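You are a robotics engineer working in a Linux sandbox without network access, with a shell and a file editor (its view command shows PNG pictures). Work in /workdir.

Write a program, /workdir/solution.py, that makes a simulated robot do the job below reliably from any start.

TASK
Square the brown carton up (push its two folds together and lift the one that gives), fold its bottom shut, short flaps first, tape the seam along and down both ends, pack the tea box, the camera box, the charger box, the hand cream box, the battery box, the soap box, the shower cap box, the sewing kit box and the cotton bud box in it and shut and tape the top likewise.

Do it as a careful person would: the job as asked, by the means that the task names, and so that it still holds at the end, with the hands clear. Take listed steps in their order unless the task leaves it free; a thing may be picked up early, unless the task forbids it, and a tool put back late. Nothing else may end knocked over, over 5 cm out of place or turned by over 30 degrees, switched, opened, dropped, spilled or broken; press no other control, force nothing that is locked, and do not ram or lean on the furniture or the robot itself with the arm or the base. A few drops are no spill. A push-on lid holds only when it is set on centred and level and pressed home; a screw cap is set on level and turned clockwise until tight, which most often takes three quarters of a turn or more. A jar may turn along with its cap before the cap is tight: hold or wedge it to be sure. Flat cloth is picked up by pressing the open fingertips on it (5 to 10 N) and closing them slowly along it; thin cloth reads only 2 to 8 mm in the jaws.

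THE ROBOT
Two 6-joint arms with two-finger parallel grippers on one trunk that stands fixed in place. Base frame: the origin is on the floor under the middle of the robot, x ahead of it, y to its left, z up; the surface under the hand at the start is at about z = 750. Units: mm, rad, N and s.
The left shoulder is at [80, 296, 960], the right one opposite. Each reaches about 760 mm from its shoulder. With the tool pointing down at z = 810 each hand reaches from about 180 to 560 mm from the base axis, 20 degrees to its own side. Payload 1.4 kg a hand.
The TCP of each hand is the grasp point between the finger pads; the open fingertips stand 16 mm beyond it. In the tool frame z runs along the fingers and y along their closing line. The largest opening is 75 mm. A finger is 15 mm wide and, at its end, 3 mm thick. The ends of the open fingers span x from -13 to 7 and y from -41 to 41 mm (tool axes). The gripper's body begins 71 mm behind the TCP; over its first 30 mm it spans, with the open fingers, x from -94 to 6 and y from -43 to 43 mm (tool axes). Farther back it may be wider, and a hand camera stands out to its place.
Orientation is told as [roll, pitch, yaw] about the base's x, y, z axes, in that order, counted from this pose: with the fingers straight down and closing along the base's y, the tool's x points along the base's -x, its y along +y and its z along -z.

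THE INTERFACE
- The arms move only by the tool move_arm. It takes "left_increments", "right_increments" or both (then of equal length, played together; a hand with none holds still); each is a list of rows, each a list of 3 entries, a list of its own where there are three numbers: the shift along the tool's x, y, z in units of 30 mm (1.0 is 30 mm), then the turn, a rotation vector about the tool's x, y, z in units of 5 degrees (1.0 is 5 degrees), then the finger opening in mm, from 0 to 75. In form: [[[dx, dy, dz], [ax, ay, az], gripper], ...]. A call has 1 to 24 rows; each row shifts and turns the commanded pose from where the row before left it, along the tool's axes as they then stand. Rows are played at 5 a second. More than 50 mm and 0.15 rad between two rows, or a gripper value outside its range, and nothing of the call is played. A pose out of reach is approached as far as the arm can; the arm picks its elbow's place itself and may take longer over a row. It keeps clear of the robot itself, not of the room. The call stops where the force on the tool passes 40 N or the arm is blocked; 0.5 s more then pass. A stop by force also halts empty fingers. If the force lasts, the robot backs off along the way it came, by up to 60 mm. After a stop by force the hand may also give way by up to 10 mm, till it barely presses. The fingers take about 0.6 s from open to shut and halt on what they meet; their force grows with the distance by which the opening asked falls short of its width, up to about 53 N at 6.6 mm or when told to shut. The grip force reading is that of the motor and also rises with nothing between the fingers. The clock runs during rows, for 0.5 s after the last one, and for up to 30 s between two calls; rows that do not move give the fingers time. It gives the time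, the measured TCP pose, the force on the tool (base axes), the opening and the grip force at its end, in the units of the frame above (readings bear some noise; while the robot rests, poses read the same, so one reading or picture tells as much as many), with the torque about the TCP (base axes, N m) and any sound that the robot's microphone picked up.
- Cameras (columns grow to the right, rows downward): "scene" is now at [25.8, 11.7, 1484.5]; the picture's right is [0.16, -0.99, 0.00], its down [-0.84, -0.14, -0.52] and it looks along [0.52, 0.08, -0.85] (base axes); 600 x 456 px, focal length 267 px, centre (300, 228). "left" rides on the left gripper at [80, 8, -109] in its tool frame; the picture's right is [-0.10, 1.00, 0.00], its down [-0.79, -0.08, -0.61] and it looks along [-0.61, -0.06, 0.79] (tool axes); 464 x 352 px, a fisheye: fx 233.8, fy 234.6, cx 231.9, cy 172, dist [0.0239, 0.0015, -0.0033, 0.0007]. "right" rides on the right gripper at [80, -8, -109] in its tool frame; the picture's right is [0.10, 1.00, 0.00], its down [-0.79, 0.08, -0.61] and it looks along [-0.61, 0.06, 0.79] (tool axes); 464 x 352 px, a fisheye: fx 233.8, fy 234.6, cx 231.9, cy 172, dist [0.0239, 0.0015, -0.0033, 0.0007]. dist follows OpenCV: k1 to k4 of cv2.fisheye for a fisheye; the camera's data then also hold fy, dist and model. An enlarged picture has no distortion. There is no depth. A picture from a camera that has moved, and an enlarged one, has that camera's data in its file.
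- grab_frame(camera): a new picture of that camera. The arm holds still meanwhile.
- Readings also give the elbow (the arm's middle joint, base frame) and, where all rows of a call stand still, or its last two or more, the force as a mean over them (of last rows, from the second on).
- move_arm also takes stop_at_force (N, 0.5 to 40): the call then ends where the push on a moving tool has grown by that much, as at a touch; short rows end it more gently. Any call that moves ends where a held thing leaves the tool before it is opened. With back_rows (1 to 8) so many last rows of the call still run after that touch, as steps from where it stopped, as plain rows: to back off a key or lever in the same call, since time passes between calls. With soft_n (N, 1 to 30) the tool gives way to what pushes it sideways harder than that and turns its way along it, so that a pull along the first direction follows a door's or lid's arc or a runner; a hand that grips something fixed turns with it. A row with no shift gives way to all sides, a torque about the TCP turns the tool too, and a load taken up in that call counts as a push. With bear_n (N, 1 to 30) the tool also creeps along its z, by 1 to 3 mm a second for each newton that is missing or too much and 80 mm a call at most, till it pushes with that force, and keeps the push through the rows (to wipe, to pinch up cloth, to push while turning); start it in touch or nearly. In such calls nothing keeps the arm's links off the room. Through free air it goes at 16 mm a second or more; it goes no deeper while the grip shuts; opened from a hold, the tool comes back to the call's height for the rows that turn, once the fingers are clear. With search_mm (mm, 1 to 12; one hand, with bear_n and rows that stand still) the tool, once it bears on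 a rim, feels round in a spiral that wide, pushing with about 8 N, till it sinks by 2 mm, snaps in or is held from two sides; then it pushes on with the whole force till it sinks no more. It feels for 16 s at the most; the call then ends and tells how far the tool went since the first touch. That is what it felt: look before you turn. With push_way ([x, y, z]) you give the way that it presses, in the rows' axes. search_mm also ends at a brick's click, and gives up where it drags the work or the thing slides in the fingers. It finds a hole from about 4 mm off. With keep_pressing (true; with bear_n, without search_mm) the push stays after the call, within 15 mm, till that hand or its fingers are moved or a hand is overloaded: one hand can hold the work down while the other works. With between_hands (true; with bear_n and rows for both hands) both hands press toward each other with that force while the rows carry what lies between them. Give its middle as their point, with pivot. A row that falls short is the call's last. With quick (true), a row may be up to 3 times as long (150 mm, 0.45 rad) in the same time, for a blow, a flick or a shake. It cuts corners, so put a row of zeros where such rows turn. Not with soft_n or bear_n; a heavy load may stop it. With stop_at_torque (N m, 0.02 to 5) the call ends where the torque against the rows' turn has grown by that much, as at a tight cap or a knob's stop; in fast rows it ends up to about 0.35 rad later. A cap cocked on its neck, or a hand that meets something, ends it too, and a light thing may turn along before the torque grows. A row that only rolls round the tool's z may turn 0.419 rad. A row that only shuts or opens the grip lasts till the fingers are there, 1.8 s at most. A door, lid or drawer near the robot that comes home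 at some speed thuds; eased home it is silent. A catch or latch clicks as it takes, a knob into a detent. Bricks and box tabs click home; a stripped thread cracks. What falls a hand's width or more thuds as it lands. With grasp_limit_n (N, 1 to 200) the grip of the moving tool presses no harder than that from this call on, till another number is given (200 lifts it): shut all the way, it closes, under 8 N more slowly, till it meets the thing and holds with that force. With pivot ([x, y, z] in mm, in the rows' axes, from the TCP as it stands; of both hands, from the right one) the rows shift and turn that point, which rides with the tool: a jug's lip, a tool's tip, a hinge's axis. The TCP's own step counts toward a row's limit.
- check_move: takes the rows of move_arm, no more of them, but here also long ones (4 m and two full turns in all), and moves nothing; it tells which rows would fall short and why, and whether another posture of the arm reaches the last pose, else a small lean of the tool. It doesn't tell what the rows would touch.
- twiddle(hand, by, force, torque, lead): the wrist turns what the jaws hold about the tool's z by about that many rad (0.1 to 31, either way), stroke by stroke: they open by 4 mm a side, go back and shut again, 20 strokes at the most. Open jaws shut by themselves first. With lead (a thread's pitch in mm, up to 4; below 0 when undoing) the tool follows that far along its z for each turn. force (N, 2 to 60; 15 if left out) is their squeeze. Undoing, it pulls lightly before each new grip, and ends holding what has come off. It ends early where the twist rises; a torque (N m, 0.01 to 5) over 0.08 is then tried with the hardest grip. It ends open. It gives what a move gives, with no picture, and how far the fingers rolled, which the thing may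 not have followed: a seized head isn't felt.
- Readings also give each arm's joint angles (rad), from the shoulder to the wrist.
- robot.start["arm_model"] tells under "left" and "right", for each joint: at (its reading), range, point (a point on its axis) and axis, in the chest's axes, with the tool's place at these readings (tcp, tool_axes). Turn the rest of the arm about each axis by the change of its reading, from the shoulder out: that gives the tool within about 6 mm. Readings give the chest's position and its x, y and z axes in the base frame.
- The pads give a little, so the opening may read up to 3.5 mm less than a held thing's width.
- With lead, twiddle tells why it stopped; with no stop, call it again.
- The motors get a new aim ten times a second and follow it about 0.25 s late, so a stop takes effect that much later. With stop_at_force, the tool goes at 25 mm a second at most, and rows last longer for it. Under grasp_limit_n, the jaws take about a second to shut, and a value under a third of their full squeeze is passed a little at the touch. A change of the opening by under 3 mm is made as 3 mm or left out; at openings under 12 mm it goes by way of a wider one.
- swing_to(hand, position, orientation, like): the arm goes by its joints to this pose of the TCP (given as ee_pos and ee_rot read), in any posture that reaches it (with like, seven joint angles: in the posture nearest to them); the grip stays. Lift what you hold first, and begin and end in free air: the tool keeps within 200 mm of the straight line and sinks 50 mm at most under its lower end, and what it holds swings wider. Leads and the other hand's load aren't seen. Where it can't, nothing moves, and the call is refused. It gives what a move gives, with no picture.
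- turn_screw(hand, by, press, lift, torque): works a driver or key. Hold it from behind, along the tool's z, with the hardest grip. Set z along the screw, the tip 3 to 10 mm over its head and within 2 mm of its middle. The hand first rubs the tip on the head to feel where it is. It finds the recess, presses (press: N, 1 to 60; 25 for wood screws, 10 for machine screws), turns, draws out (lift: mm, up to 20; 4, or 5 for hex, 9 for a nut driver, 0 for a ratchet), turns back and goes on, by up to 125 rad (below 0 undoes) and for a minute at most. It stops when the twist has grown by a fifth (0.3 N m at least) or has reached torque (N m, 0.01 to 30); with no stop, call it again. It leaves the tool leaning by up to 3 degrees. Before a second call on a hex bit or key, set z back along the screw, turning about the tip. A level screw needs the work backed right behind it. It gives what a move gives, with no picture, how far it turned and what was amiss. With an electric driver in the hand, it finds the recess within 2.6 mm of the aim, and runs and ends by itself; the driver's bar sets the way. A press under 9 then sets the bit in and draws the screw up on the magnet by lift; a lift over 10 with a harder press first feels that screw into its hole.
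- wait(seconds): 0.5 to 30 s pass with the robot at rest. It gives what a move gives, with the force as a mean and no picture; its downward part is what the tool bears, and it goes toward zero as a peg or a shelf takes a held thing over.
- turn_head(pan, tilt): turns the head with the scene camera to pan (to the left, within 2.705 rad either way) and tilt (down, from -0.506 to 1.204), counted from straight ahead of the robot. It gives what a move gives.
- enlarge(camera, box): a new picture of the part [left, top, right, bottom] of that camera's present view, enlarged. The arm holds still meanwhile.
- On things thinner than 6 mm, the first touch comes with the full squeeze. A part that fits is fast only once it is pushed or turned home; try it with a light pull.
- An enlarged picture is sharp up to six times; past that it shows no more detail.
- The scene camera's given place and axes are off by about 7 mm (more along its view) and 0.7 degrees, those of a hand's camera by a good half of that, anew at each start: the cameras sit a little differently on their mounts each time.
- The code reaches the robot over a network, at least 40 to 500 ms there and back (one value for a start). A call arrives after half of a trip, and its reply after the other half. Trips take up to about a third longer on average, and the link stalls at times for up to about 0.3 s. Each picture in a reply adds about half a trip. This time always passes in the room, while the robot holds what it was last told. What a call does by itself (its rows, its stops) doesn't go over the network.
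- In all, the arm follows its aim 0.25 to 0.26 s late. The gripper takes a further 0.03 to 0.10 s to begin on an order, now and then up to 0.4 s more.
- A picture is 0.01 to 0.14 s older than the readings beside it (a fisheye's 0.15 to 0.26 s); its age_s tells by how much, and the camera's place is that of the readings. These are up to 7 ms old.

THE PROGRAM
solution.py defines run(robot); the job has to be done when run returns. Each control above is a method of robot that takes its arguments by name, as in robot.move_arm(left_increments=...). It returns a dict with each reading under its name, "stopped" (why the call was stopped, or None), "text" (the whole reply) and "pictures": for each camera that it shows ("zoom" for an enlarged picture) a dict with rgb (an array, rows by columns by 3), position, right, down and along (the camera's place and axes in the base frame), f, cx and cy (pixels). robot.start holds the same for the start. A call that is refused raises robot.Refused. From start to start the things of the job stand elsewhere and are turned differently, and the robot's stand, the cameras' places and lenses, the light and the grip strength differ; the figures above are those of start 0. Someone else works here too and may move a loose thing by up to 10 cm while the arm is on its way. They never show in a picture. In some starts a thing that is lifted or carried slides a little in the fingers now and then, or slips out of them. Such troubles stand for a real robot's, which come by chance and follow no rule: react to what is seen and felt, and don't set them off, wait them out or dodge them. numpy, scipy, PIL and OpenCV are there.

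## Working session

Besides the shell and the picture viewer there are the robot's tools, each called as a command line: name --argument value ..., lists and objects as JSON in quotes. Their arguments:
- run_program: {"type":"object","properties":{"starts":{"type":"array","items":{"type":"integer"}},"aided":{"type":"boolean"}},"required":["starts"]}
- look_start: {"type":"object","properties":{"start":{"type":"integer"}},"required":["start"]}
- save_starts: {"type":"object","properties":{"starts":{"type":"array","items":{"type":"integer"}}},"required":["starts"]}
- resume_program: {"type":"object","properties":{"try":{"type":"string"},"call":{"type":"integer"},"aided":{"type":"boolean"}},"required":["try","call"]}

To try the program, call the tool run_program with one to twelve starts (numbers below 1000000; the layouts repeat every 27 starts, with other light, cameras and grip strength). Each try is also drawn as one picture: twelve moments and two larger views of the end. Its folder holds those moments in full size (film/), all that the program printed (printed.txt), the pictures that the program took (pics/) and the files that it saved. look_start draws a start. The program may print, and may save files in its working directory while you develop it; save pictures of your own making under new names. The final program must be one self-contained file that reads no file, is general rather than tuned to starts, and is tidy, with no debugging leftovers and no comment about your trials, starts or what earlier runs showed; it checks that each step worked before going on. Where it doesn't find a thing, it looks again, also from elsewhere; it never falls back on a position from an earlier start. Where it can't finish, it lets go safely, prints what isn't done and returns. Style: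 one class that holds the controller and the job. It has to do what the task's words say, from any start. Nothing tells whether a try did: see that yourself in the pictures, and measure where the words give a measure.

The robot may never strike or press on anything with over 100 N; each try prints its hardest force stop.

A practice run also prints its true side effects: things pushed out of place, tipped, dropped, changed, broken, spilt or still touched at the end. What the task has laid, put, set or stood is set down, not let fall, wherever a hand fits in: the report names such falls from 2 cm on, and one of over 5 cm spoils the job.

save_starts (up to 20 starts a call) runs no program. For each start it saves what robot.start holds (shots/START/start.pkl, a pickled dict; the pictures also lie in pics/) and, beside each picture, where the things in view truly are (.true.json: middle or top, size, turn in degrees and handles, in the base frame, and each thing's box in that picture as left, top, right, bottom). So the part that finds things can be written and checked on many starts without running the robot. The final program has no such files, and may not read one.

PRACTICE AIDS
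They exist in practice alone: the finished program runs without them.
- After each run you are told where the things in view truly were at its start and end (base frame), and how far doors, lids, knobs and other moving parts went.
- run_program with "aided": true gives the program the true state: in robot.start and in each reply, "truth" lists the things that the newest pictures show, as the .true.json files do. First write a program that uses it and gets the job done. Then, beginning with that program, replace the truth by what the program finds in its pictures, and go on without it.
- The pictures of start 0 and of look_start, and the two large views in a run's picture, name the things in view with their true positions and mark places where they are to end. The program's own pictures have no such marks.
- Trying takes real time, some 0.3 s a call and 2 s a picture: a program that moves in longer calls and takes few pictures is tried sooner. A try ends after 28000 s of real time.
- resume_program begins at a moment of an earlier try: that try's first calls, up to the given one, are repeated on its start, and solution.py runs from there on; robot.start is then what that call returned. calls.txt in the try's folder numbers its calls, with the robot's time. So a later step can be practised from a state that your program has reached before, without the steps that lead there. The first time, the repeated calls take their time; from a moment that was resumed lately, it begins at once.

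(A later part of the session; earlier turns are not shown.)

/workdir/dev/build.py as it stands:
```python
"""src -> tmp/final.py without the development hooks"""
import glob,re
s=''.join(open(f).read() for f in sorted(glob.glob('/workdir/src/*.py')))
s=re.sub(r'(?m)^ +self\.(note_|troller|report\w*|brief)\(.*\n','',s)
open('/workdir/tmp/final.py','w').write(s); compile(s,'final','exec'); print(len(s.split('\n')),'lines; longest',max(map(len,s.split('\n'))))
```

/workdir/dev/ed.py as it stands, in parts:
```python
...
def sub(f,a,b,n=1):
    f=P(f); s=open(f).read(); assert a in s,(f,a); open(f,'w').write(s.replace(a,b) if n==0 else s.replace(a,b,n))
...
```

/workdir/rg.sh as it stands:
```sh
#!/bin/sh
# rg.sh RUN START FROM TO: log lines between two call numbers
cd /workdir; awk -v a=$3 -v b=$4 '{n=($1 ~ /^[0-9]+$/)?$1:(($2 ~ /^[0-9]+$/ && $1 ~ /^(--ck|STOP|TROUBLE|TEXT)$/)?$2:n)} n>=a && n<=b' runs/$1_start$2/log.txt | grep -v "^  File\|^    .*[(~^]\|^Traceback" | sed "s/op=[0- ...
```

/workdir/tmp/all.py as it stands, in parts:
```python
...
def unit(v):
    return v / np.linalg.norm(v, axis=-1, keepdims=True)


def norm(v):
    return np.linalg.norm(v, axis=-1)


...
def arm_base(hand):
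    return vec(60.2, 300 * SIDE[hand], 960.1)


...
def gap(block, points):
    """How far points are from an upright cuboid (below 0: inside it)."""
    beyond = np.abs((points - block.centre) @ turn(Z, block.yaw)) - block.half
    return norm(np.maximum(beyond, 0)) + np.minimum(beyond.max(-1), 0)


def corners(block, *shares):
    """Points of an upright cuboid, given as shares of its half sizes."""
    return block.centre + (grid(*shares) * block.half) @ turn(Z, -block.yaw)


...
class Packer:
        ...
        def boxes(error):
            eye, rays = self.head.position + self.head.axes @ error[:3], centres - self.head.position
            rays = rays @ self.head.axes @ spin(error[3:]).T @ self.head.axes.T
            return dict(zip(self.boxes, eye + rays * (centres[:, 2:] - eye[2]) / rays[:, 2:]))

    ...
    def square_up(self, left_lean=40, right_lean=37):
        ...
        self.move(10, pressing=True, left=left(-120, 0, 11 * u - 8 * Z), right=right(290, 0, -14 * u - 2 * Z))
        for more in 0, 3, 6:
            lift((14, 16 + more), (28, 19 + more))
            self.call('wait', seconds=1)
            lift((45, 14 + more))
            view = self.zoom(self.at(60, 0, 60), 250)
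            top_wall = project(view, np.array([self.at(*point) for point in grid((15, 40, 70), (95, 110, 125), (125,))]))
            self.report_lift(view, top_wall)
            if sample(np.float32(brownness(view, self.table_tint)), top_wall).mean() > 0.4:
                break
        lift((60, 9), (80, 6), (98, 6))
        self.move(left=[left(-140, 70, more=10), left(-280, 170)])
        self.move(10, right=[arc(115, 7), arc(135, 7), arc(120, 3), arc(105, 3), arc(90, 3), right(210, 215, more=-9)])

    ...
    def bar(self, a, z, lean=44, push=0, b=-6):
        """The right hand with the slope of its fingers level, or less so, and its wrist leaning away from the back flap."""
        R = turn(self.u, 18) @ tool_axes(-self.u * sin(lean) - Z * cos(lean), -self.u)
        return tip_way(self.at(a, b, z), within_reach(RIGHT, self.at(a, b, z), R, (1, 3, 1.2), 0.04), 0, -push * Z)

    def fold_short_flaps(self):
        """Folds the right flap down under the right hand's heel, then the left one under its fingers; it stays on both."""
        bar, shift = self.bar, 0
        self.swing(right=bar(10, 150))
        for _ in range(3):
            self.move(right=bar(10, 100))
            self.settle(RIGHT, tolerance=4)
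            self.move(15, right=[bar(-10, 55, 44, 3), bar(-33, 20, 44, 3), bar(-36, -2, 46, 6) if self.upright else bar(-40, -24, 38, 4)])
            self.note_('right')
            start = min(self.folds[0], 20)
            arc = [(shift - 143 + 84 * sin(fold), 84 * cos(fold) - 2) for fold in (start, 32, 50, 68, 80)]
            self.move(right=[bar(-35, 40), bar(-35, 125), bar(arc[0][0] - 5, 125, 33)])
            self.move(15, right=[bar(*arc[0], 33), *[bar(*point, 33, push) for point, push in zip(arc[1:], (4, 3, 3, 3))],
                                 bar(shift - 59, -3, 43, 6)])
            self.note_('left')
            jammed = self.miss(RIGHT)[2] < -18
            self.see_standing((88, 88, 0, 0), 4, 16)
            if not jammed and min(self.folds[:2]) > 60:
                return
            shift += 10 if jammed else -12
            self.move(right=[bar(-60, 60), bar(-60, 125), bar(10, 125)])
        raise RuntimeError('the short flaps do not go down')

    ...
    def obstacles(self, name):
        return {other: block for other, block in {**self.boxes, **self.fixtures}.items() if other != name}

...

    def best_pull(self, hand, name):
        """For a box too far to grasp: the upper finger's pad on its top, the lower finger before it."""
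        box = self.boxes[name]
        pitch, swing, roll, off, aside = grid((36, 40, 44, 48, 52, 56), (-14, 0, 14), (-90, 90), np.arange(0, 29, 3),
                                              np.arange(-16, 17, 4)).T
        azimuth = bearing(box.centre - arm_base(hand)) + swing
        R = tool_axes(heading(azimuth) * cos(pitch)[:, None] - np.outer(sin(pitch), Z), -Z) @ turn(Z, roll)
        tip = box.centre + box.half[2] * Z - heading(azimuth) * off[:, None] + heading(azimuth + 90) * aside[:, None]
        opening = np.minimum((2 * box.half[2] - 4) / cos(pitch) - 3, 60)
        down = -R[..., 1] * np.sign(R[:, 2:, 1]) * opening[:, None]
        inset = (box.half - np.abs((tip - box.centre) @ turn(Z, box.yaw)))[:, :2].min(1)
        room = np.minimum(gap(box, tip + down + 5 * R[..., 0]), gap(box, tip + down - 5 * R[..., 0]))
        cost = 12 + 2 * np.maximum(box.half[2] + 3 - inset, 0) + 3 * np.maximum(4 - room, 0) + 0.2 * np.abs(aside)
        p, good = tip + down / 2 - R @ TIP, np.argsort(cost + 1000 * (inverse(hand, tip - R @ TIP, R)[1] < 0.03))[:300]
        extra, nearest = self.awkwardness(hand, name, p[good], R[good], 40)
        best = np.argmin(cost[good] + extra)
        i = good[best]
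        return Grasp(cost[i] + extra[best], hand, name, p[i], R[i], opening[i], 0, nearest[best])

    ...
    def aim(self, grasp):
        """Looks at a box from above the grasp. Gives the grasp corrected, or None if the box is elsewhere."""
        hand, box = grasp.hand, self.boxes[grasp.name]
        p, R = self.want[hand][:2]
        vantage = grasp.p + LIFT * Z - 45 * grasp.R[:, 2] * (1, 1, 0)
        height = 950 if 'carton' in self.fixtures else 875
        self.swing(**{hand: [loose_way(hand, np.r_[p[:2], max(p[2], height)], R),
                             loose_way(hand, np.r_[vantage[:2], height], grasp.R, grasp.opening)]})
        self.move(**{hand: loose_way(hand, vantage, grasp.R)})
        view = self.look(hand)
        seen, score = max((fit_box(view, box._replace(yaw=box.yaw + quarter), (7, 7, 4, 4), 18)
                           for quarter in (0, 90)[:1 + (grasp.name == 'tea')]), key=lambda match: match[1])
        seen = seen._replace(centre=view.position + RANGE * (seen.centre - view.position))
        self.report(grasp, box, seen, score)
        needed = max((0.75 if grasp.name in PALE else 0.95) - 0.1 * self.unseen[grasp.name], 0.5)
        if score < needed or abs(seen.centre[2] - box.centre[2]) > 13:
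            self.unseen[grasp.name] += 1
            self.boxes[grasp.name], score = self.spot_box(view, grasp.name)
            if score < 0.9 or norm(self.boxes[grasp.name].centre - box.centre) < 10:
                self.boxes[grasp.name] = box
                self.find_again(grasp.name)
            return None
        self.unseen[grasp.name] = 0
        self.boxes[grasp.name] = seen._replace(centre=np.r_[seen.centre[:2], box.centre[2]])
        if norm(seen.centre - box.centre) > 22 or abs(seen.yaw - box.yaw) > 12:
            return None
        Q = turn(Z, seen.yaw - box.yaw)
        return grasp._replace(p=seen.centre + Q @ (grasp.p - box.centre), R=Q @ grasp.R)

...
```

```bash
cd /workdir && cat src/f_pack.py src/c_look.py
```

```text
    # ---------------------------------------------------------------- packing

    @staticmethod
    def packing_hold(name):
        """The hand's pitch and its offset on the box that keep it clear of the carton's ends."""
        return (80, -9) if SLOTS[name][0] > 0 else (91, 11)

    def packing_options(self, name, *flatter):
        """The side across which a box is taken for packing, and the ways to do so."""
        half, (pitch, offset) = self.boxes[name].half, self.packing_hold(name)
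        return half[:2].argmin(), grid((0, 180), (0,), pitch - vec(*flatter), (offset,), (min(20 if SLOTS[name][1] > 0 else 17, 2 * half[2] - 4),))

    def packing_grasp(self, name):
        across, options = self.packing_options(name, 0, 4, 8)
        return self.best_of(LEFT, name, across, options, 1.5 * (options[0, 2] - options[:, 2]))

    def way_in(self, grasp, aside=0):
        """The path of a grasped box between the long flaps down to its slot, where it leans away from the wall."""
        box, (a, b) = self.boxes[grasp.name], SLOTS[grasp.name]
        level = turn(Z, self.yaw - 90 - bearing(grasp.R[:, 2] - grasp.R[:, 0]))
        tilt = self.packing_hold(grasp.name)[0] - np.degrees(np.arctan2(-grasp.R[2, 2], -grasp.R[2, 0]))
        lean = turn(self.u, 14 if b > 0 else -11) @ turn(self.v, tilt)
        edge = np.sign(b) * grasp.width / 2 * self.v
        floor = FLOOR + self.stacks[a, b] + box.half.max() * abs(sin(tilt)) - self.origin[2]
        R = lean @ level @ grasp.R
        tip = self.at(a, b + aside * np.sign(b), floor) - edge + lean @ (level @ (grasp.p - box.centre) + box.half[2] * Z + edge) + R @ TIP
        a, b = (tip - self.origin) @ np.c_[self.u, self.v]
        points = self.at(-170, 0, 135), self.at(a - 50, 0.3 * b, 85), self.at(a - 4, 0.7 * b, 30), tip + 22 * Z - 0.08 * b * self.v
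        return [tip_way(point, within_reach(LEFT, point, R, (2, 1, 3), 0.03)) for point in points] + [tip_way(tip, R)]

    def way_to_pack(self, name):
        """The cheaper of packing a box as it lies and of first setting it elsewhere.

        Gives the cost, the grasp, the places to choose from if any, and where it is taken for packing."""
        direct = self.packing_grasp(name)
        plan = direct.cost + 2 * max(direct.cost - 18, 0) + 10 * self.tried[name], direct, None, direct.p
        if plan[0] < 20:
            return plan
        grasp, (spots, dislike) = self.best_grasp(LEFT, name), self.free_spots(name)
        places = spots, dislike + np.maximum(norm((spots - arm_base(LEFT))[:, :2]) - 530, 0), 400
        cost, centre, _ = self.best_place(grasp, *places)
        cost += 20 + grasp.cost + 10 * self.tried[LEFT, name, grasp.width]
        return plan if plan[0] < cost else (cost, grasp, places, centre)

    def next_packing(self, name):
        """The grasp for the next move toward packing a box, with the places for it unless it goes into the carton."""
        best = self.way_to_pack(name)[:3]
        for other, box in self.boxes.items():
            grasp = self.best_grasp(LEFT, other)
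            effort = 22 + grasp.cost + 15 * self.tried[LEFT, other, grasp.width]
            if other != name and effort < best[0]:
                self.boxes[other] = box._replace(centre=ZERO)
                cost, _, _, needed = self.way_to_pack(name)
                self.boxes[other] = box
                if effort + cost < best[0]:
                    spots, dislike = self.free_spots(other)
                    places = spots, dislike + sum(0.6 * np.maximum(125 - norm(spots - p), 0) for p in (needed, self.boxes[name].centre))
                    best = min(best, (effort + cost + self.best_place(grasp, *places)[0], grasp, places), key=lambda plan: plan[0])
        if best[0] > 500:
            raise RuntimeError(f'cannot get at the {name} box')
        return best[1:]

    def see_open(self):
        self.see_standing(self.folds, 3)
        self.fixtures['carton'] = OPEN_CARTON._replace(centre=self.at(-25, 0, TABLE - self.origin[2]), yaw=self.yaw)

    def put_in(self, grasp):
        """Sets a lifted box in its slot, or a little beside it if it does not go down there."""
        self.see_open()
        (p, R), path = self.want[LEFT][:2], self.way_in(grasp)
        self.swing(30, left=[loose_way(LEFT, np.r_[(p + 0.2 * (path[0][0] - p))[:2], 980], R), path[0]])
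        if self.lost(grasp):
            return
        self.move(20, left=path[1])
        for aside in 0, -7, 7, -14:
            path = self.way_in(grasp, aside)
            self.move(20, left=path[2])
            self.settle(LEFT, tolerance=4)
            self.move(12, left=path[3])
            if norm(self.miss(LEFT)) < 10:
                self.retrim(LEFT)
            self.move(8, left=path[4])
            self.brief()
            if -self.miss(LEFT)[2] < 13:
                break
        else:
            raise RuntimeError(f'the {grasp.name} box does not go down in the carton')
        self.forget(LEFT)
        self.stacks[SLOTS[grasp.name]] += 2 * self.boxes.pop(grasp.name).half[2]
        self.move(left=way(grip=grasp.width + 8))
        self.move(15, left=path[3:1:-1])
        self.move(left=path[1::-1])
        self.swing(left=loose_way(LEFT, vec(390, 270, 985), R))
        self.report_packed()

    def pack(self):
        self.limit_grip(LEFT, 12)
        self.find_again()
        self.see_open()
        for name in list(self.boxes):
            self.tried.clear()
            for _ in range(10):
                grasp, places = self.next_packing(name)
                if places:
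                    self.shift_box(grasp, *places)
                elif grasp := self.aim(grasp):
                    self.tried[name] += 1
                    if grasp := self.pick(grasp):
                        self.put_in(grasp)
                if name not in self.boxes:
                    break
            else:
                raise RuntimeError(f'cannot pack the {name} box')
        self.limit_grip(LEFT, 200)
        self.park()
        self.see_open()

    # ---------------------------------------------------------------- looking

    def view_of(self, camera, picture):
        """The picture with its camera's corrected pose, and the robot marked as hiding things."""
        view, mount = make_view(picture), self.mount[camera]
        if camera == 'scene':
            view = view._replace(position=view.position + view.axes @ mount[:3], axes=view.axes @ spin(mount[3:]))
        else:
            (read_p, read_R), (p, R) = self.read_pose(camera), self.pose(camera)
            view = view._replace(position=p + R @ (read_R.T @ (view.position - read_p) + mount[:3]),
                                 axes=R @ spin(mount[3:]) @ read_R.T @ view.axes)
        for hand in HANDS:
            p, R = self.pose(hand)
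            finger, other, body, camera_part = hand_parts(self.opening(hand))
            for part in finger, other, grid((-97, 0), (-75, 75), (-62, -90)):
                hide(view, p + part @ R.T)
            if hand != camera:
                ball = unit(grid(*[(-1, -0.4, 0.4, 1)] * 3)) * 55
                wrist, elbow = p - R @ vec(44, 0, 200), vec(*self.reading[hand + '_elbow'])
                for part in (p + body @ R.T, p + np.r_[camera_part, [(0, 0, -120)]] @ R.T,
                             np.r_[wrist + ball, elbow + ball], np.r_[elbow + ball, arm_base(hand) + ball]):
                    hide(view, part)
        return view

    def look(self, camera):
        return self.view_of(camera, self.call('grab_frame', camera=camera)['pictures'][camera])

    def zoom(self, centre, radius):
        """The head camera's enlarged view of a place."""
        whole = 2 * self.head.middle + 1
        half = whole / whole[0] * min(self.head.focal[0] * radius / norm(centre - self.head.position) * 1.35, whole[0] / 2)
        middle = np.clip(project(self.head, centre), half, whole - half)
        reply = self.call('enlarge', camera='scene', box=[int(edge) for edge in (*(middle - half), *(middle + half))])
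        return self.view_of('scene', reply['pictures']['zoom'])

    def spot_box(self, view, name, sides=1):
        """The best match for a box in a view, and its score: where it was, lying anywhere free, or tipped over."""
        was, tint = self.boxes.get(name), self.table_tint if view.dist is None else ground_tint(view)
        best = None, 0
        if was:
            box, score = fit_box(view, was, (5, 5, 0, 5))
            best = box, 1.25 * score * likeness(view, name, box, tint)
        taken = [block for other, block in self.obstacles(name).items() if other != 'flat']
        for side in range(sides * (best[1] < 1.2)):
            box, score = find_box(view, name, np.roll(BOXES[name], side) / 2, self.table, tint, taken)
            if box and was:
                score *= 0.8 if norm(box.centre - was.centre) < 130 else 0.7
            best = max(best, (box, score * (0.85 if side else 1)), key=lambda match: match[1])
        return best

    def find_boxes(self, *needed):
        """Looks for the boxes on the table. Those that are not needed keep their places if they are hidden."""
        best = dict.fromkeys((*self.boxes, *needed), (None, 0))
        for attempt in range(4):
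            views = [self.zoom(vec(*place, TABLE), 270 + 40 * attempt) for place in ((480, 270), (560, -110))]
            views += [self.look(hand) for hand in HANDS if attempt and self.boxes]
            for view, name in product(views, best):
                if 'carton' in self.fixtures:
                    hide(view, corners(self.fixtures['carton'], (-0.9, 0.9), (-0.9, 0.7), (0, 0.95)))
                if best[name][1] < 1.4 and (name in needed or not attempt):
                    best[name] = max(best[name], self.spot_box(view, name, 3 if attempt else 1), key=lambda match: match[1])
            found = {name: box for name, (box, score) in best.items() if score > 0.9 - 0.07 * attempt * (name in needed)}
            if set(needed) <= set(found):
                return self.boxes.update(found)
            self.park(aside=(60, -60, -120, 0)[attempt])
        raise RuntimeError('cannot find the ' + ', '.join(set(needed) - set(found)) + ' box')

    def see_carton(self, place, spread, *states):
        """Finds the carton near a place (x, y, yaw, shear) in one of the states (lying, upright, folds); sets the frame."""
        def sealed(fit):
            return self.sealed and min(fit.x[5:]) > 70

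        def merit(fit):
            tape = 0.4 + 1.6 * taped_share(view, self.table_tint, fit.x[:3] + RIM[fit.stance[1]] * Z, fit.x[3])
            return fit.explained * (0.1 + fit.quality) ** 2 * (tape if sealed(fit) else 1) * (1.12 if fit is fits[0] else 1)

        place, spread = np.insert(vec(*place), 2, TABLE), np.insert(vec(*spread), 2, 0) + 0.01
        shifts = np.pad(np.r_[[ZERO], 45 * heading(np.arange(0, 360, 90))], ((0, 0), (0, 6)))
        for attempt in range(4):
            guesses = [(state[:2], np.r_[place, state[2]]) for state in states]
            view = self.zoom(np.mean([carton_panels(x[None], stance) for stance, x in guesses], (0, 1, 2, 3)), 200 + 2 * spread[0])
            brown = brownness(view, self.table_tint)
            fit = fit_carton(view, brown, *guesses[0], spread)
            if len(states) > 1 or fit.quality < 0.74:
                fits = [fit_carton(view, brown, stance, x + shift, spread) for stance, x in guesses for shift in shifts]
                fit = max(fits, key=merit)
            refolded = None if fit.stance[0] or sealed(fit) else other_folds(view, fit.stance, fit.x)
            if refolded is not None:
                fit = fit_carton(view, brown, fit.stance, refolded, np.minimum(spread, (8, 8, 0.01, 3, 3, 3, 3, 3, 3)))
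            self.report_carton(guesses[0][1], fit)
            if fit.quality > 0.66 - 0.03 * attempt and norm(fit.x[:2] - place[:2]) < 60:
                break
            place[:2], spread[[0, 1, 3]], spread[5:] = fit.x[:2], (45, 45, 15), np.minimum(2 * spread[5:], 12)
        else:
            raise RuntimeError('cannot make out the carton')
        (self.lying, self.upright), self.shear, self.folds, self.sealed = fit.stance, fit.x[4], fit.x[5:], sealed(fit)
        shift = -85 * cos(self.shear) * heading(fit.x[3] - 90) if self.lying else RIM[self.upright] * Z
        self.set_frame(fit.x[:3] + shift, fit.x[3])

    def see_standing(self, folds, doubt, moved=12):
        """Finds the standing carton again, given how doubtful its folds and its place are."""
        spread = moved, moved, moved / 2.5, 0 if self.taped else moved / 2.4, *np.broadcast_to(doubt, 4)
        self.see_carton((*self.origin[:2], self.yaw, 90), spread, (False, self.upright, folds))

    def see_squared(self, *states, doubt=3):
        """Finds the squared carton when it may have slid or tipped into one of the states."""
        self.see_carton((*self.origin[:2], self.yaw, 90), (22, 22, 9, 0 if self.taped else 20, *[doubt] * 4), *states)

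    def see_anew(self):
        """Finds out how the squared carton is after a mishap."""
        states = [(False, self.upright, folds) for folds in ((SHUT,) if self.sealed else (OPEN, SPLAYED)) + (SPRUNG,)]
        if not self.stacks:
            states += [(True, self.taped, OPEN)] + [(False, True, OPEN), (False, False, SHUT)] * self.taped
        self.see_squared(*dict.fromkeys(states), doubt=5)

    def see_flat(self, centre, spread):
        yaw = self.flat.yaw if 'flat' in self.fixtures else self.table.yaw
        self.see_carton((*centre[:2], yaw, 2), (spread, spread, 18, 0, *OPEN), (True, False, OPEN))
        self.flat = self.fixtures['flat'] = Block(self.at(85, 0, 0), self.yaw, vec(136, 205, 12))

    def on_table(self, ahead, left):
        """A point given from the middle of the table's front edge."""
        return self.table.centre + turn(Z, self.table.yaw) @ vec(ahead - 256, left, 0)

    def see_table(self):
        """Finds the table, and with it the leaflet on it and the wall and the door's lever beside it."""
        self.head = self.look('scene')
        self.table, self.table_tint = find_table(self.head)
        for name, (ahead, left, up, *half) in FIXTURES.items():
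            self.fixtures[name] = Block(self.on_table(ahead, left) + up * Z, self.table.yaw, vec(*half))

    def take_stock(self):
        """Finds the boxes and the carton, and calibrates the arms and cameras on the boxes."""
        self.rise()
        self.call('turn_head', pan=0, tilt=1.0)
        self.see_table()
        self.find_boxes(*BOXES)
        self.see_flat(self.on_table(165, -55), 60)
        self.calibrate({hand: self.survey(hand) for hand in HANDS})
        self.see_table()
        self.see_flat(self.flat.centre, 15)
        self.lane = np.clip(self.origin[1] - 30, -130, -75)

    # ---------------------------------------------------------------- calibration

    def vantage(self, hand, pitch, roll):
        """The pose with that wrist from which the hand's camera sees most of the boxes near by."""
        p = grid(np.arange(340, 620, 30), SIDE[hand] * np.arange(-30, 330, 30), (915,))
        out = heading(bearing((p - arm_base(hand)).T))
        R = tool_axes(out * cos(pitch) - Z * sin(pitch), -out) @ turn(Z, roll * SIDE[hand])
        local = (np.array([box.centre for box in self.boxes.values()]) - p[:, None]) @ R - vec(80, 0, -109)
        tilt, aside = np.degrees(np.arctan2(-local[..., 0], local[..., 2])), np.abs(unit(local)[..., 1])
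        worth = (tilt > 2) * (tilt < 45) * (aside < 0.65) * np.where(tilt > 28, 0.4, 1) * 300 / np.maximum(norm(local), 260)
        best = np.argmax(worth.sum(1) - 0.1 * self.awkwardness(hand, '', p, R, 75)[0])
        return way(p[best], R[best], 75)

    def sightings(self, view):
        """Where the boxes in a hand camera's view are, as the camera's present pose has it."""
        def outline(box):
            return box.centre + EDGES[:, ::3].reshape(-1, 3) * box.half @ turn(Z, -box.yaw)

        def open_to_view(name, box):
            rays = outline(box) + np.linspace(0, 0.5, 12)[:, None, None] * (view.position - outline(box))
            free = np.min([gap(other, rays).min(0) for key, other in self.boxes.items() if key != name], 0) > 0
            return (free * sample(view.clear, project(view, outline(box)))).mean()

        def score(x, reach):
            Q = spin(x[:, :3])
            return sum(box_score(view, box.half, view.position + x[:, 3:] + Q @ (box.centre - view.position),
                                 Q @ turn(Z, box.yaw), reach) for box in near.values())

        near = {name: box for name, box in self.boxes.items()
                if norm(box.centre - view.position) < 480 and open_to_view(name, box) > 0.5}
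        if len(near) < 2:
            return {}
        x = climb(score, np.zeros(6), (2.5, 2.5, 2.5, 8, 8, 6), 20, 240)[0]
        Q = spin(x[:3])
        given, view = view, view._replace(position=view.position - Q.T @ x[3:], axes=Q.T @ view.axes)
        fits = {name: fit_box(view, box, (3, 3, 3, 3)) for name, box in near.items() if open_to_view(name, box) > 0.8}
        return {name: given.position + Q @ (box.centre - view.position) for name, (box, score) in fits.items() if score > 1}

    def survey(self, hand):
        """What the hand's camera sees of the boxes and of its own fingertips, in the tool frame."""
        seen, views = [], []
        for pitch, roll in (80, 0), (72, -85), (52, 0), (66, 70):
            self.swing(**{hand: self.vantage(hand, pitch, roll)})
            view, (p, R) = self.look(hand), self.pose(hand)
            views.append(view.sharp[..., 2])
            seen += [(self.joints(hand), name, RANGE * (point - view.position) @ R) for name, point in self.sightings(view).items()]
        guesses = project(view, p + FINGERTIPS @ R.T)
        pixels = np.array([fingertip_pixel(np.max(views, 0), guess) for guess in guesses])
        tips = sight(view, pixels) @ view.axes.T @ R if abs(np.diff((pixels - guesses)[:, 1])) < 6 else np.zeros((2, 3))
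        self.park(hand)
        return seen, tips, (view.position - p) @ R

    def calibrate(self, surveys):
        """Finds the errors of the joints' readings and of the three cameras' mounts."""
        def boxes(error):
            eye, rays = self.head.position + self.head.axes @ error[:3], centres - self.head.position
            rays = rays @ self.head.axes @ spin(error[3:]).T @ self.head.axes.T
            return dict(zip(self.boxes, eye + rays * (centres[:, 2:] - eye[2]) / rays[:, 2:]))

        def residuals(x):
            places, parts = boxes(x[:6]), []
            for hand, error in zip(HANDS, x[6:].reshape(2, 12)):
                seen, tips, eye = surveys[hand]
                joints, names, rays = map(np.array, zip(*seen))
                p, R = forward(hand, joints + np.radians(error[:6]))
                eye, rays = eye + error[6:9], rays @ spin(error[9:]).T
                miss = np.einsum('nji,nj->ni', R, [places[name] for name in names] - p) - eye - rays
                miss -= 0.75 * unit(rays) * (miss * unit(rays)).sum(1, keepdims=True)
                parts += [miss * 90 / norm(rays)[:, None], 2 * np.cross(FINGERTIPS - eye, tips @ spin(error[9:]).T)]
            return np.concatenate(parts)

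        centres = np.array([box.centre for box in self.boxes.values()])
        x = refine(residuals, vec(4, 4, 9, *[0.4] * 3, *[0.45, 0.6, 0.8, 1.3, 1.3, 1.6, 5, 3, 6, 0.3, 0.3, 0.3] * 2))
        if np.median(norm(residuals(x))) > 2:
            raise RuntimeError('the cameras do not agree on where the boxes are')
        self.mount['scene'] = x[:6]
        self.boxes = {name: self.boxes[name]._replace(centre=centre) for name, centre in boxes(x[:6]).items()}
        for hand, error in zip(HANDS, x[6:].reshape(2, 12)):
            self.offset[hand], self.mount[hand] = np.radians(error[:6]), error[6:]
            self.want[hand] = way(*self.pose(hand), self.want[hand][2])
```

```bash
cd /workdir && sed -n 1,75p src/a_head.py && cat dev/e1.py && cat dev/ed.py
```

```text
"""Square up a flat carton, tape its bottom, pack nine boxes in it and tape its top."""
import re
from collections import Counter, namedtuple
from contextlib import suppress
from itertools import product

import cv2
import numpy as np
from scipy.optimize import least_squares
from scipy.spatial.transform import Rotation

LEFT, RIGHT = HANDS = ('left', 'right')
SIDE = {LEFT: 1, RIGHT: -1}
X, Y, Z = np.eye(3)
ZERO = np.zeros(3)
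DOWN = np.diag([-1.0, 1, -1])

# The arms: link lengths, joint ranges, joint stiffness (N mm per rad), frictional lag and play (rad).
UPPER, FORE, CRANK = 264.0, np.hypot(245, 60), np.arctan2(60, 245)
LOW = np.array([-2.58, -1.536, 0.035, -1.536, 0.035, -2.059])
HIGH = np.array([3.02, 2.059, 3.054, 1.536, 3.107, 2.059])
STIFFNESS = np.array([80, 80, 80, 10, 10, 10]) * 1000.0
LAG = np.radians([0.25, 0.66, 0.6, 0.55, 0.45, 0.43])
PLAY = np.radians([0.21, 0.09, 0.02, 0.09, 0.22, 0.11])
TIP = np.array([0, 0, 17.0])
WRIST = np.array([44, 0, 166.3])
ROLLER = np.array([187.0, 33, 0])
FINGERTIPS = np.array([[4.2, -39.6, 17], [4.2, 39.6, 17]])
TABLE = 750.0
FLOOR = 757.0
RIM = {False: 182.6, True: 98.6}  # The height of the short flaps' hinges, by whether the carton stands on its bottom.
GUN_GRIP = 780.0
LIFT = 58.0
RANGE = 0.987  # A box's edges are found a little inside it, and so it seems too far.

# The boxes in packing order: length, width and height as they lie.
BOXES = {'tea': (66, 62, 46), 'camera': (66, 50, 45), 'charger': (64, 48, 34), 'hand cream': (68, 36, 36),
         'battery': (60, 45, 28), 'soap': (62, 44, 24), 'shower cap': (56, 42, 24), 'sewing kit': (60, 40, 20),
         'cotton bud': (68, 40, 22)}

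# Where each box goes, along and across the carton; those with the same place are stacked.
SLOTS = {'tea': (-49, 34), 'camera': (37, 38), 'charger': (37, -41), 'hand cream': (-48, -44), 'battery': (-49, 34),
         'soap': (-48, -44), 'shower cap': (37, 38), 'sewing kit': (37, -41), 'cotton bud': (37, -41)}

# Tints against the table's: the logarithms of red over green, blue over green, and green.
TINTS = {'tea': (0.07, -1.1, 0.25), 'camera': (-0.03, 0.08, -0.95), 'charger': (-0.02, 0.07, 0.41),
         'hand cream': (0.25, 0.06, 0.07), 'battery': (-0.44, 0.59, -0.44), 'soap': (0.03, -0.07, 0.33),
         'shower cap': (-0.33, -0.14, 0.02), 'sewing kit': (0.82, -0.11, -0.77), 'cotton bud': (0.13, 0.36, -0.26)}
PALE = 'charger', 'soap'

# What stands fixed: its middle, from the middle of the table's front edge (ahead, left, up), and its half sizes.
FIXTURES = {'leaflet': (535, 0, 0, 50, 240, 300), 'wall': (100, 660, 0, 700, 50, 600), 'lever': (-97, 588, 255, 75, 38, 40)}

Block = namedtuple('Block', 'centre yaw half')
View = namedtuple('View', 'position axes focal middle dist soft sharp clear')
Fit = namedtuple('Fit', 'explained quality stance x')
Grasp = namedtuple('Grasp', 'cost hand name p R opening width nearest')

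# Where the carton stands for closing its bottom, for being turned over, for packing and for closing its top.
BOTTOM_PLACE, TURNING_PLACE = (np.array([462, -115, TABLE]), 11), (np.array([448, -74, TABLE]), -4)
PACKING_PLACE, TOP_PLACE = (np.array([410, -22, TABLE]), 2), (np.array([515, -142, TABLE]), 7)
OPEN_CARTON = Block(PACKING_PLACE[0] + 25 * Y, PACKING_PLACE[1], np.array([94, 153, 195]))

# Folds of the left, right, front and back flaps, inward from upright.
OPEN, SPLAYED, SPRUNG, SHUT = (0, 0, 0, 0), (-36, -36, 0, 0), (86, 86, 45, 45), (90, 90, 90, 90)


def vec(*parts):
    return np.array(parts, float)


def unit(v):
    return v / np.linalg.norm(v, axis=-1, keepdims=True)


def ends(s):
    for h in HANDS:
        p=s.at(-250*SIDE[h],-20,70); R=tool_axes(s.u*SIDE[h]*.2-Z,-s.u*SIDE[h])
        s.swing(**{h:loose_way(h,p,R,75)}); s.pic(h); s.park(h)
def _wrap(name,tag):
    f=getattr(Packer,name)
    def g(s,*a):
        if name=='open_carton': Dev.moved=1
        t=tag(s) if callable(tag) else tag+'2'*(s.upright and name not in('pack','splay')); s.quiet=t in QUIET; s.tr=(t in TRACE)+2*(t+'!' in TRACE)
        r=f(s,*a); s.tr=0; s.ck(t)
        if t==STOP: raise SystemError('stop')
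        return r
    setattr(Dev,name,g)
for _n,_t in dict(take_stock='stock',set_gun_aside='gun',clear_work_area='cleared',open_carton='lying',erect=lambda s:'moved' if s.stacks else 'upright' if s.taped else 'stand',crease_short_flaps='creased',fold_short_flaps='short',fold_long_flaps='long',tape='taped',splay='splayed',pack='packed').items(): _wrap(_n,_t)
REST=dict(stand='crease_short_flaps fold_short_flaps fold_long_flaps tape',creased='fold_short_flaps fold_long_flaps tape',short='fold_long_flaps tape',long='tape',taped='',upright='splay',splayed='')
DONE=dict(stock=1,gun=2,cleared=3,lying=4,stand=5,creased=5,short=5,long=5,taped=5,upright=6,splayed=6,packed=7,moved=8,creased2=8,short2=8,long2=8,taped2=8)
def run(robot):
    s=Dev(robot,'auto' if robot.start['t']>0 else None); st=getattr(s,'stage',None); k=[0]
    def attempt(step):
        k[0]+=1
        if k[0]<DONE.get(st,0): return True
        if k[0]==DONE.get(st,0):
            todo=[lambda:[getattr(s,n)() for n in REST.get(st.rstrip('2').replace('moved','stand'),'').split()]]
            return Packer.attempt(s,lambda:(todo.pop() if todo else step)())
        return Packer.attempt(s,step)
    Dev.attempt=lambda _,step:attempt(step)
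    s.work()
QUIET=('short','long','taped','short2','long2','taped2'); TRACE=(); STOP=None
def P(f):
    return '/workdir/'+(f if '.' in f else 'src/'+f+'.py')
def sub(f,a,b,n=1):
    f=P(f); s=open(f).read(); assert a in s,(f,a); open(f,'w').write(s.replace(a,b) if n==0 else s.replace(a,b,n))
def method(f,name,text):
    """replace a function or method (up to the next def/section at its indent)"""
    import re
    f=P(f); s=open(f).read(); m=re.search(r'^( *)(@staticmethod\n *)?def '+name+r'\(',s,re.M); assert m,(f,name); ind=m[1]
    e=re.search(r'\n\n+(?= {0,%d}\S)'%len(ind),s[m.end():]); 
    pos=m.end()
    while e and len(re.match(r' *',s[pos+e.end():])[0])>len(ind): pos+=e.end(); e=re.search(r'\n\n+(?= {0,%d}\S)'%len(ind),s[pos:])
    end=pos+e.start() if e else len(s.rstrip('\n'))
    text=text.strip('\n'); open(f,'w').write(s[:m.start()]+text+s[end:] if text else s[:m.start()]+s[end:].lstrip('\n'))
```

```bash
cd /workdir && ./rg.sh 127 1005 60 215 150 | head -70; cat runs/127_start1005/printed.txt | tail -20 | cut -c1-400
```

```text
62 tea l grasp c=10 pitch=75 at=[402 186 773] d=[-3 -0 -3],-3 sc=2.7
 err put [-1 2 4] op 60.5
79 cotto r pull c=13 pitch=48 at=[713 -39 761] d=[-3 -4 -1],-0 sc=1.6
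88 carton 497 -104 15 2 L q=0.75 
93 batte l pull c=18 pitch=48 at=[747 67 764] d=[-0 2 0],0 sc=2.3
101 carton 497 -104 15 2 L q=0.75 
106 batte r pull c=19 pitch=44 at=[684 89 764] d=[-1 -2 -1],-0 sc=2.1
116 carton 487 -113 16 2 L q=0.71 
121 batte l grasp c=20 pitch=46 at=[684 88 764] d=[-0 1 1],1 sc=1.9
 err pick [-2 1 -5] op 48.6
135 cotto l pull c=27 pitch=44 at=[674 -57 761] d=[-2 1 4],2 sc=1.7
144 carton 484 -114 17 2 L q=0.72 
149 cotto r grasp c=26 pitch=46 at=[675 -19 761] d=[-11 6 18],13 sc=1.3
152 cotto r pull c=24 pitch=56 at=[682 -9 761] d=[-19 -17 -9],8 sc=0.8
157 cotto l pull c=27 pitch=56 at=[669 -28 761] d=[-1 10 1],15 sc=1.3
160 cotto l grasp c=30 pitch=46 at=[667 -18 761] d=[-6 -2 -2],-12 sc=1.3
163 cotto l grasp c=32 pitch=46 at=[661 -20 761] d=[-3 -0 7],-4 sc=1.4
 err pick [-2 1 -6] op 0.0
172 cotto l grasp c=39 pitch=46 at=[659 -20 761] d=[-14 10 4],-5 sc=1.0
 err pick [-1 2 -4] op 0.0
181 cotto l pull c=46 pitch=56 at=[645 -10 761] d=[42 -16 -4],4 sc=1.2
186 cotto r pull c=38 pitch=56 at=[687 -27 761] d=[3 -0 13],6 sc=1.2
191 carton 484 -114 17 2 L q=0.73 
194 cotto r pull c=48 pitch=56 at=[685 -19 761] d=[-1 -6 21],-9 sc=1.2
199 carton 484 -114 17 2 L q=0.72 
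204 cotto l pull c=49 pitch=52 at=[685 -19 761] d=[11 14 -14],18 sc=1.2
209 cotto r grasp c=44 pitch=46 at=[683 -7 761] d=[-14 -7 9],3 sc=1.3
 err pick [3 3 10] op 62.0
 err pick [-3 -2 -7] op 21.8
```

```bash
cd /workdir && sed -n 75,216p src/a_head.py | grep -A3 "^def " | grep "def \|\"\"\"" | cut -c1-150; grep -n "^def \|^    \"\"\"" src/a_vision.py | cut -c1-160; grep -n "    def " src/b_motion.py
```

```text
def norm(v):
def sin(degrees):
def cos(degrees):
def heading(degrees):
def bearing(v):
def wrap(degrees, period=360):
def turn(axis, degrees):
def rotvec(R):
def spin(degrees):
def tool_axes(fingers, camera):
    """Tool axes from the way the fingers point and the side that the hand camera is on."""
def arm_base(hand):
def forward(hand, q):
    """Joint angles to TCP and tool axes."""
def inverse(hand, p, R):
    """TCP and tool axes to joint angles, with the margin to the nearest limit (below 0: out of reach)."""
def give(hand, q, force, point):
    """How far the soft joints must be sent beyond q for the tool to exert a force at a point of it."""
def within_reach(hand, points, R, cost=(1, 1, 1), margin=0.06):
    """R, turned as little as lets the fingertips reach all the points (cost weighs the tool's axes)."""
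def grid(*axes):
    """Every combination of the values, one row each."""
def hand_parts(opening):
    """Points on the outside of a hand in its tool frame: the two fingers, the body with the wrist, the camera."""
def gap(block, points):
    """How far points are from an upright cuboid (below 0: inside it)."""
def corners(block, *shares):
    """Points of an upright cuboid, given as shares of its half sizes."""
def way(p=None, R=None, grip=None, force=ZERO):
    """A waypoint of the TCP; None keeps what was. force is what the tool is to exert there."""
def tip_way(p, R, grip=None, force=ZERO):
def loose_way(hand, p, R, grip=None):
    """A waypoint in free air: the tool may lean about its fingertips to get there."""
3:def make_view(picture):
4:    """A picture as tints, blurred much and little, with its camera; axes are its right, down and along."""
13:def project(view, points):
23:def sample(image, pixels):
24:    """The image at the pixels; 0 outside it."""
31:def hide(view, points):
32:    """Marks the hull of the points as hiding what is behind it."""
40:def steps(view, lines, reach):
41:    """The mean step in tint across lines of points (..., point, xyz), with the share of each that is in sight."""
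51:def contrast(step):
55:def climb(score, start, spread, rounds=12, count=120):
56:    """The parameters near start with the best score(parameters, reach in pixels), by a narrowing random search."""
74:def box_score(view, half, centre, axes, reach):
75:    """How well the edges of a box at these poses match the picture."""
84:def fit_box(view, box, spread, rounds=12):
85:    """The box, moved (x, y, z, yaw) to where the picture shows it, and the score of the match."""
91:def tint_miss(view, name, tints, table):
92:    """How far tints, against the table's there, are from a box's, in units of what is usual."""
98:def likeness(view, name, box, table_tint):
99:    """How much a box's top has its tint, from 0 to 1."""
106:def ground_tint(view):
107:    """The commonest hue of a hand camera's view, which is the table's."""
111:def find_table(view):
112:    """The free part of the table's top by its front edge and its left end, and its tint."""
131:def find_box(view, name, half, table, table_tint, taken):
132:    """Searches the table, but for the blocks taken, for a box with these half sizes. Gives the best match and its score."""
158:def sight(view, pixels):
159:    """The directions of pixels in the camera's own axes."""
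169:def fingertip_pixel(brightest, guess):
170:    """The end of the dark fingertip that points up in a hand camera's picture near a pixel."""
180:def refine(residuals, doubt):
181:    """The corrections, each expected within its doubt, that make the residual vectors small; outliers weigh less."""
4:    def __init__(self, robot):
23:    def call(self, control, **arguments):
30:    def read_pose(self, hand):
34:    def joints(self, hand):
37:    def pose(self, hand):
40:    def opening(self, hand):
45:    def filled(self, hand, path):
51:    def move(self, step=30, by_joints=False, fragile=False, pressing=False, **paths):
69:    def swing(self, step=42, **paths):
78:    def restate(self, hand):
88:    def leg(hand, a, b, count, by_joints):
100:    def aims(self, hand, rows):
113:    def play(self, rows, fragile, pressing):
152:    def halt(self, reason):
157:    def increments(self, aims, rows):
173:    def miss(self, hand):
178:    def retrim(self, hand):
185:    def settle(self, *hands, tolerance=2.5):
195:    def correct(self, hand, shift):
200:    def feel(self, hand, normal, limit=15):
204:    def shifted(self, hand, shift, grip=None):
207:    def withdrawn(self, hand, distance):
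211:    def relax(self):
```

```bash
cd /workdir && cat > tmp/p6.py <<'E'
import sys; sys.path.insert(0,'dev')
from ed import *
sub('e_boxes','''    def best_pull(self, hand, name):''','''    def pull_shift(self, hand, name):
        out = (self.boxes[name].centre - arm_base(hand)) * (1, 1, 0)
        return -unit(out) * np.clip(norm(out) - 650, 35, 70)

    def best_pull(self, hand, name):''')
sub('e_boxes','''        cost = 12 + 2 * np.maximum(box.half[2] + 3 - inset, 0) + 3 * np.maximum(4 - room, 0) + 0.2 * np.abs(aside)
''','''        pulled = corners(box, (-1, 0, 1), (-1, 0, 1), (-0.8,)) + self.pull_shift(hand, name)
        blocked = min(gap(block, pulled).min() for block in self.obstacles(name).values()) < -3
        cost = 12 + 14 * blocked + 2 * np.maximum(box.half[2] + 3 - inset, 0) + 3 * np.maximum(4 - room, 0) + 0.2 * np.abs(aside)
''')
sub('e_boxes','''        hand, box = grasp.hand, self.boxes[grasp.name]
        out = (box.centre - arm_base(hand)) * (1, 1, 0)
        shift = -unit(out) * np.clip(norm(out) - 650, 35, 70)
''','''        hand, shift = grasp.hand, self.pull_shift(grasp.hand, grasp.name)
''')
sub('d_job','top_wall).mean() > 0.4:','top_wall).mean() > 0.3:')
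sub('d_job','bar(shift - 59, -3, 43, 6)])','bar(shift - 59, -2, 43, 5.5)])')
E
python3 tmp/p6.py && dev/mk.sh tmp/all.py dev/d.py dev/e1.py && python3 dry.py 6 2>&1 | tail -5 && python3 dev/build.py && cp tmp/final.py solution.py
```

```text
  near fold_front_flap 1494 right -1 body fflap
  lean drag 1175 left [  0. -30.   0.]
tea:l0 cam:l2 cam:l0 cha:l2 cha:l0 han:l19 han:l0   lean way_in 2052 left [ -6. -18.   0.]
bat:l0 soa:l0 sho:l6 sew:l9 sew:l6 cot:l1 The carton is packed and taped.
dry ok
2158 lines; longest 147
```

run_program --starts '[1022,1025]'

```text
start 1022: the program ran to its end; ended at 1158 s after 644 calls; force stops 0; side effects: none; picture: runs/134_start1022/film.png
truly, at the start (base frame, mm): brown carton middle [365.0, -62.0, 752.0], turned -86.0 degrees; tea box middle [263.0, 210.0, 773.0], turned 19.0 degrees; brown carton inside top [321.0, -65.0, 838.0], turned -86.0 degrees; camera box middle [354.0, 284.0, 772.0], turned -94.0 degrees; charger box middle [435.0, 162.0, 767.0], turned 4.0 degrees; hand cream box middle [285.0, 132.0, 768.0], turned -176.0 degrees; battery box middle [565.0, 28.0, 764.0], turned 29.0 degrees; soap box middle [557.0, 275.0, 762.0], turned -168.0 degrees; shower cap box middle [457.0, 301.0, 762.0], turned -171.0 degrees; sewing kit box middle [356.0, 389.0, 760.0], turned -2.0 degrees; cotton bud box middle [569.0, -251.0, 761.0], turned -42.0 degrees; brown carton left bottom flap middle [273.0, -33.0, 759.0], turned to 0.0 degrees (shut 90.0, open 0.0); brown carton front bottom flap middle [272.0, -68.0, 752.0], turned to 0.0 degrees (shut 90.0, open 0.0); brown carton left wall middle [363.0, -27.0, 759.0], turned to 2.0 degrees (shut 90.0, open 0.0); brown carton back bottom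 flap middle [283.0, -237.0, 762.0], turned to 0.0 degrees (shut 90.0, open 0.0); brown carton left top flap middle [453.0, -21.0, 759.0], turned to 0.0 degrees (shut 90.0, open 0.0)
truly, at the end (base frame, mm): brown carton middle [546.0, -143.0, 802.0], turned -61.0 degrees; cotton bud box middle [452.0, -225.0, 821.0], turned -63.0 degrees; brown carton back top flap middle [431.0, -204.0, 853.0], turned to 90.2 degrees (shut 90.0, open 0.0); brown carton back wall middle [393.0, -226.0, 802.0], turned to 88.9 degrees (shut 90.0, open 0.0); brown carton right top flap middle [509.0, -252.0, 849.0], turned to 90.0 degrees (shut 90.0, open 0.0); blue tape gun middle [396.0, -431.0, 779.0], turned -6.0 degrees; brown carton left top flap middle [430.0, -116.0, 849.0], turned to 90.0 degrees (shut 90.0, open 0.0); brown carton front top flap middle [509.0, -164.0, 853.0], turned to 90.3 degrees (shut 90.0, open 0.0); brown carton right wall middle [529.0, -291.0, 802.0], turned to 91.1 degrees (shut 90.0, open 0.0); brown carton left wall middle [410.0, -78.0, 802.0], turned to 91.1 degrees (shut 90.0, open 0.0)
truly, parts that move: brown carton left bottom flap turns from 90 (shut) to 0 (open) degrees: 0 at the start, -2.7 to 99.9 on the way, 89.7 at the end; brown carton front bottom flap turns from 90 (shut) to 0 (open) degrees: 0 at the start, -1.6 to 90.3 on the way, 90 at the end; brown carton left wall turns from 90 (shut) to 0 (open) degrees: 2 at the start, 2 to 92.1 on the way, 91.1 at the end; brown carton back bottom flap turns from 90 (shut) to 0 (open) degrees: 0 at the start, -1.5 to 90.3 on the way, 90 at the end; brown carton left top flap turns from 90 (shut) to 0 (open) degrees: 0 at the start, -39 to 93.6 on the way, 90 at the end; brown carton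 back wall turns from 90 (shut) to 0 (open) degrees: 178 at the start, 58.1 to 178 on the way, 88.9 at the end; brown carton back top flap turns from 90 (shut) to 0 (open) degrees: 0 at the start, -10.8 to 90.3 on the way, 90.2 at the end; brown carton front top flap turns from 90 (shut) to 0 (open) degrees: 0 at the start, -0.5 to 90.3 on the way, 90.3 at the end
The carton is packed and taped.

start 1025: the program ran to its end; ended at 1542 s after 849 calls; force stops 0; side effects: none; picture: runs/134_start1025/film.png
truly, at the start (base frame, mm): tea box middle [595.0, 316.0, 773.0], turned -145.0 degrees; brown carton inside top [448.0, -107.0, 838.0], turned -85.0 degrees; camera box middle [490.0, 209.0, 772.0], turned -94.0 degrees; charger box middle [465.0, 292.0, 767.0], turned -3.0 degrees; hand cream box middle [517.0, 127.0, 768.0], turned 164.0 degrees; battery box middle [672.0, 154.0, 764.0], turned -59.0 degrees; soap box middle [418.0, 131.0, 762.0], turned 0.0 degrees; shower cap box middle [706.0, -89.0, 762.0], turned -38.0 degrees; sewing kit box middle [613.0, 62.0, 760.0], turned -128.0 degrees; cotton bud box middle [713.0, -225.0, 761.0], turned 88.0 degrees; brown carton left bottom flap middle [400.0, -76.0, 759.0], turned to 0.0 degrees (shut 90.0, open 0.0); brown carton front bottom flap middle [399.0, -111.0, 752.0], turned to 0.0 degrees (shut 90.0, open 0.0); brown carton back bottom flap middle [414.0, -280.0, 762.0], turned to 0.0 degrees (shut 90.0, open 0.0); brown carton left wall middle [490.0, -68.0, 759.0], turned to 2.0 degrees (shut 90.0, open 0.0); brown carton back wall middle [508.0, -272.0, 762.0], turned to 178.0 degrees (shut 90.0, open 0.0); brown carton left top flap middle [579.0, -60.0, 759.0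], turned to 0.0 degrees (shut 90.0, open 0.0)
truly, at the end (base frame, mm): brown carton middle [529.0, -129.0, 802.0], turned -59.0 degrees; cotton bud box middle [448.0, -236.0, 822.0], turned 123.0 degrees; brown carton back top flap middle [421.0, -202.0, 853.0], turned to 90.2 degrees (shut 90.0, open 0.0); brown carton back wall middle [384.0, -224.0, 802.0], turned to 92.2 degrees (shut 90.0, open 0.0); brown carton right top flap middle [496.0, -245.0, 849.0], turned to 90.0 degrees (shut 90.0, open 0.0); brown carton left top flap middle [417.0, -108.0, 849.0], turned to 90.0 degrees (shut 90.0, open 0.0); brown carton front top flap middle [492.0, -151.0, 853.0], turned to 90.3 degrees (shut 90.0, open 0.0); brown carton right wall middle [519.0, -281.0, 802.0], turned to 87.8 degrees (shut 90.0, open 0.0); brown carton left wall middle [394.0, -72.0, 802.0], turned to 87.8 degrees (shut 90.0, open 0.0); blue tape gun middle [590.0, -476.0, 779.0], turned 16.0 degrees
truly, parts that move: brown carton left bottom flap turns from 90 (shut) to 0 (open) degrees: 0 at the start, -2.7 to 95.1 on the way, 89.7 at the end; brown carton front bottom flap turns from 90 (shut) to 0 (open) degrees: 0 at the start, -2 to 90.3 on the way, 90 at the end; brown carton back bottom flap turns from 90 (shut) to 0 (open) degrees: 0 at the start, -1.5 to 90.3 on the way, 90 at the end; brown carton left wall turns from 90 (shut) to 0 (open) degrees: 2 at the start, 2 to 121 on the way, 87.8 at the end; brown carton back wall turns from 90 (shut) to 0 (open) degrees: 178 at the start, 59 to 178 on the way, 92.2 at the end; brown carton left top flap turns from 90 (shut) to 0 (open) degrees: 0 at the start, -42.1 to 90.7 on the way, 90 at the end; brown carton back top flap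 turns from 90 (shut) to 0 (open) degrees: 0 at the start, -7.4 to 90.3 on the way, 90.2 at the end; brown carton front top flap turns from 90 (shut) to 0 (open) degrees: 0 at the start, -1.2 to 90.3 on the way, 90.3 at the end
The carton is packed and taped.
```

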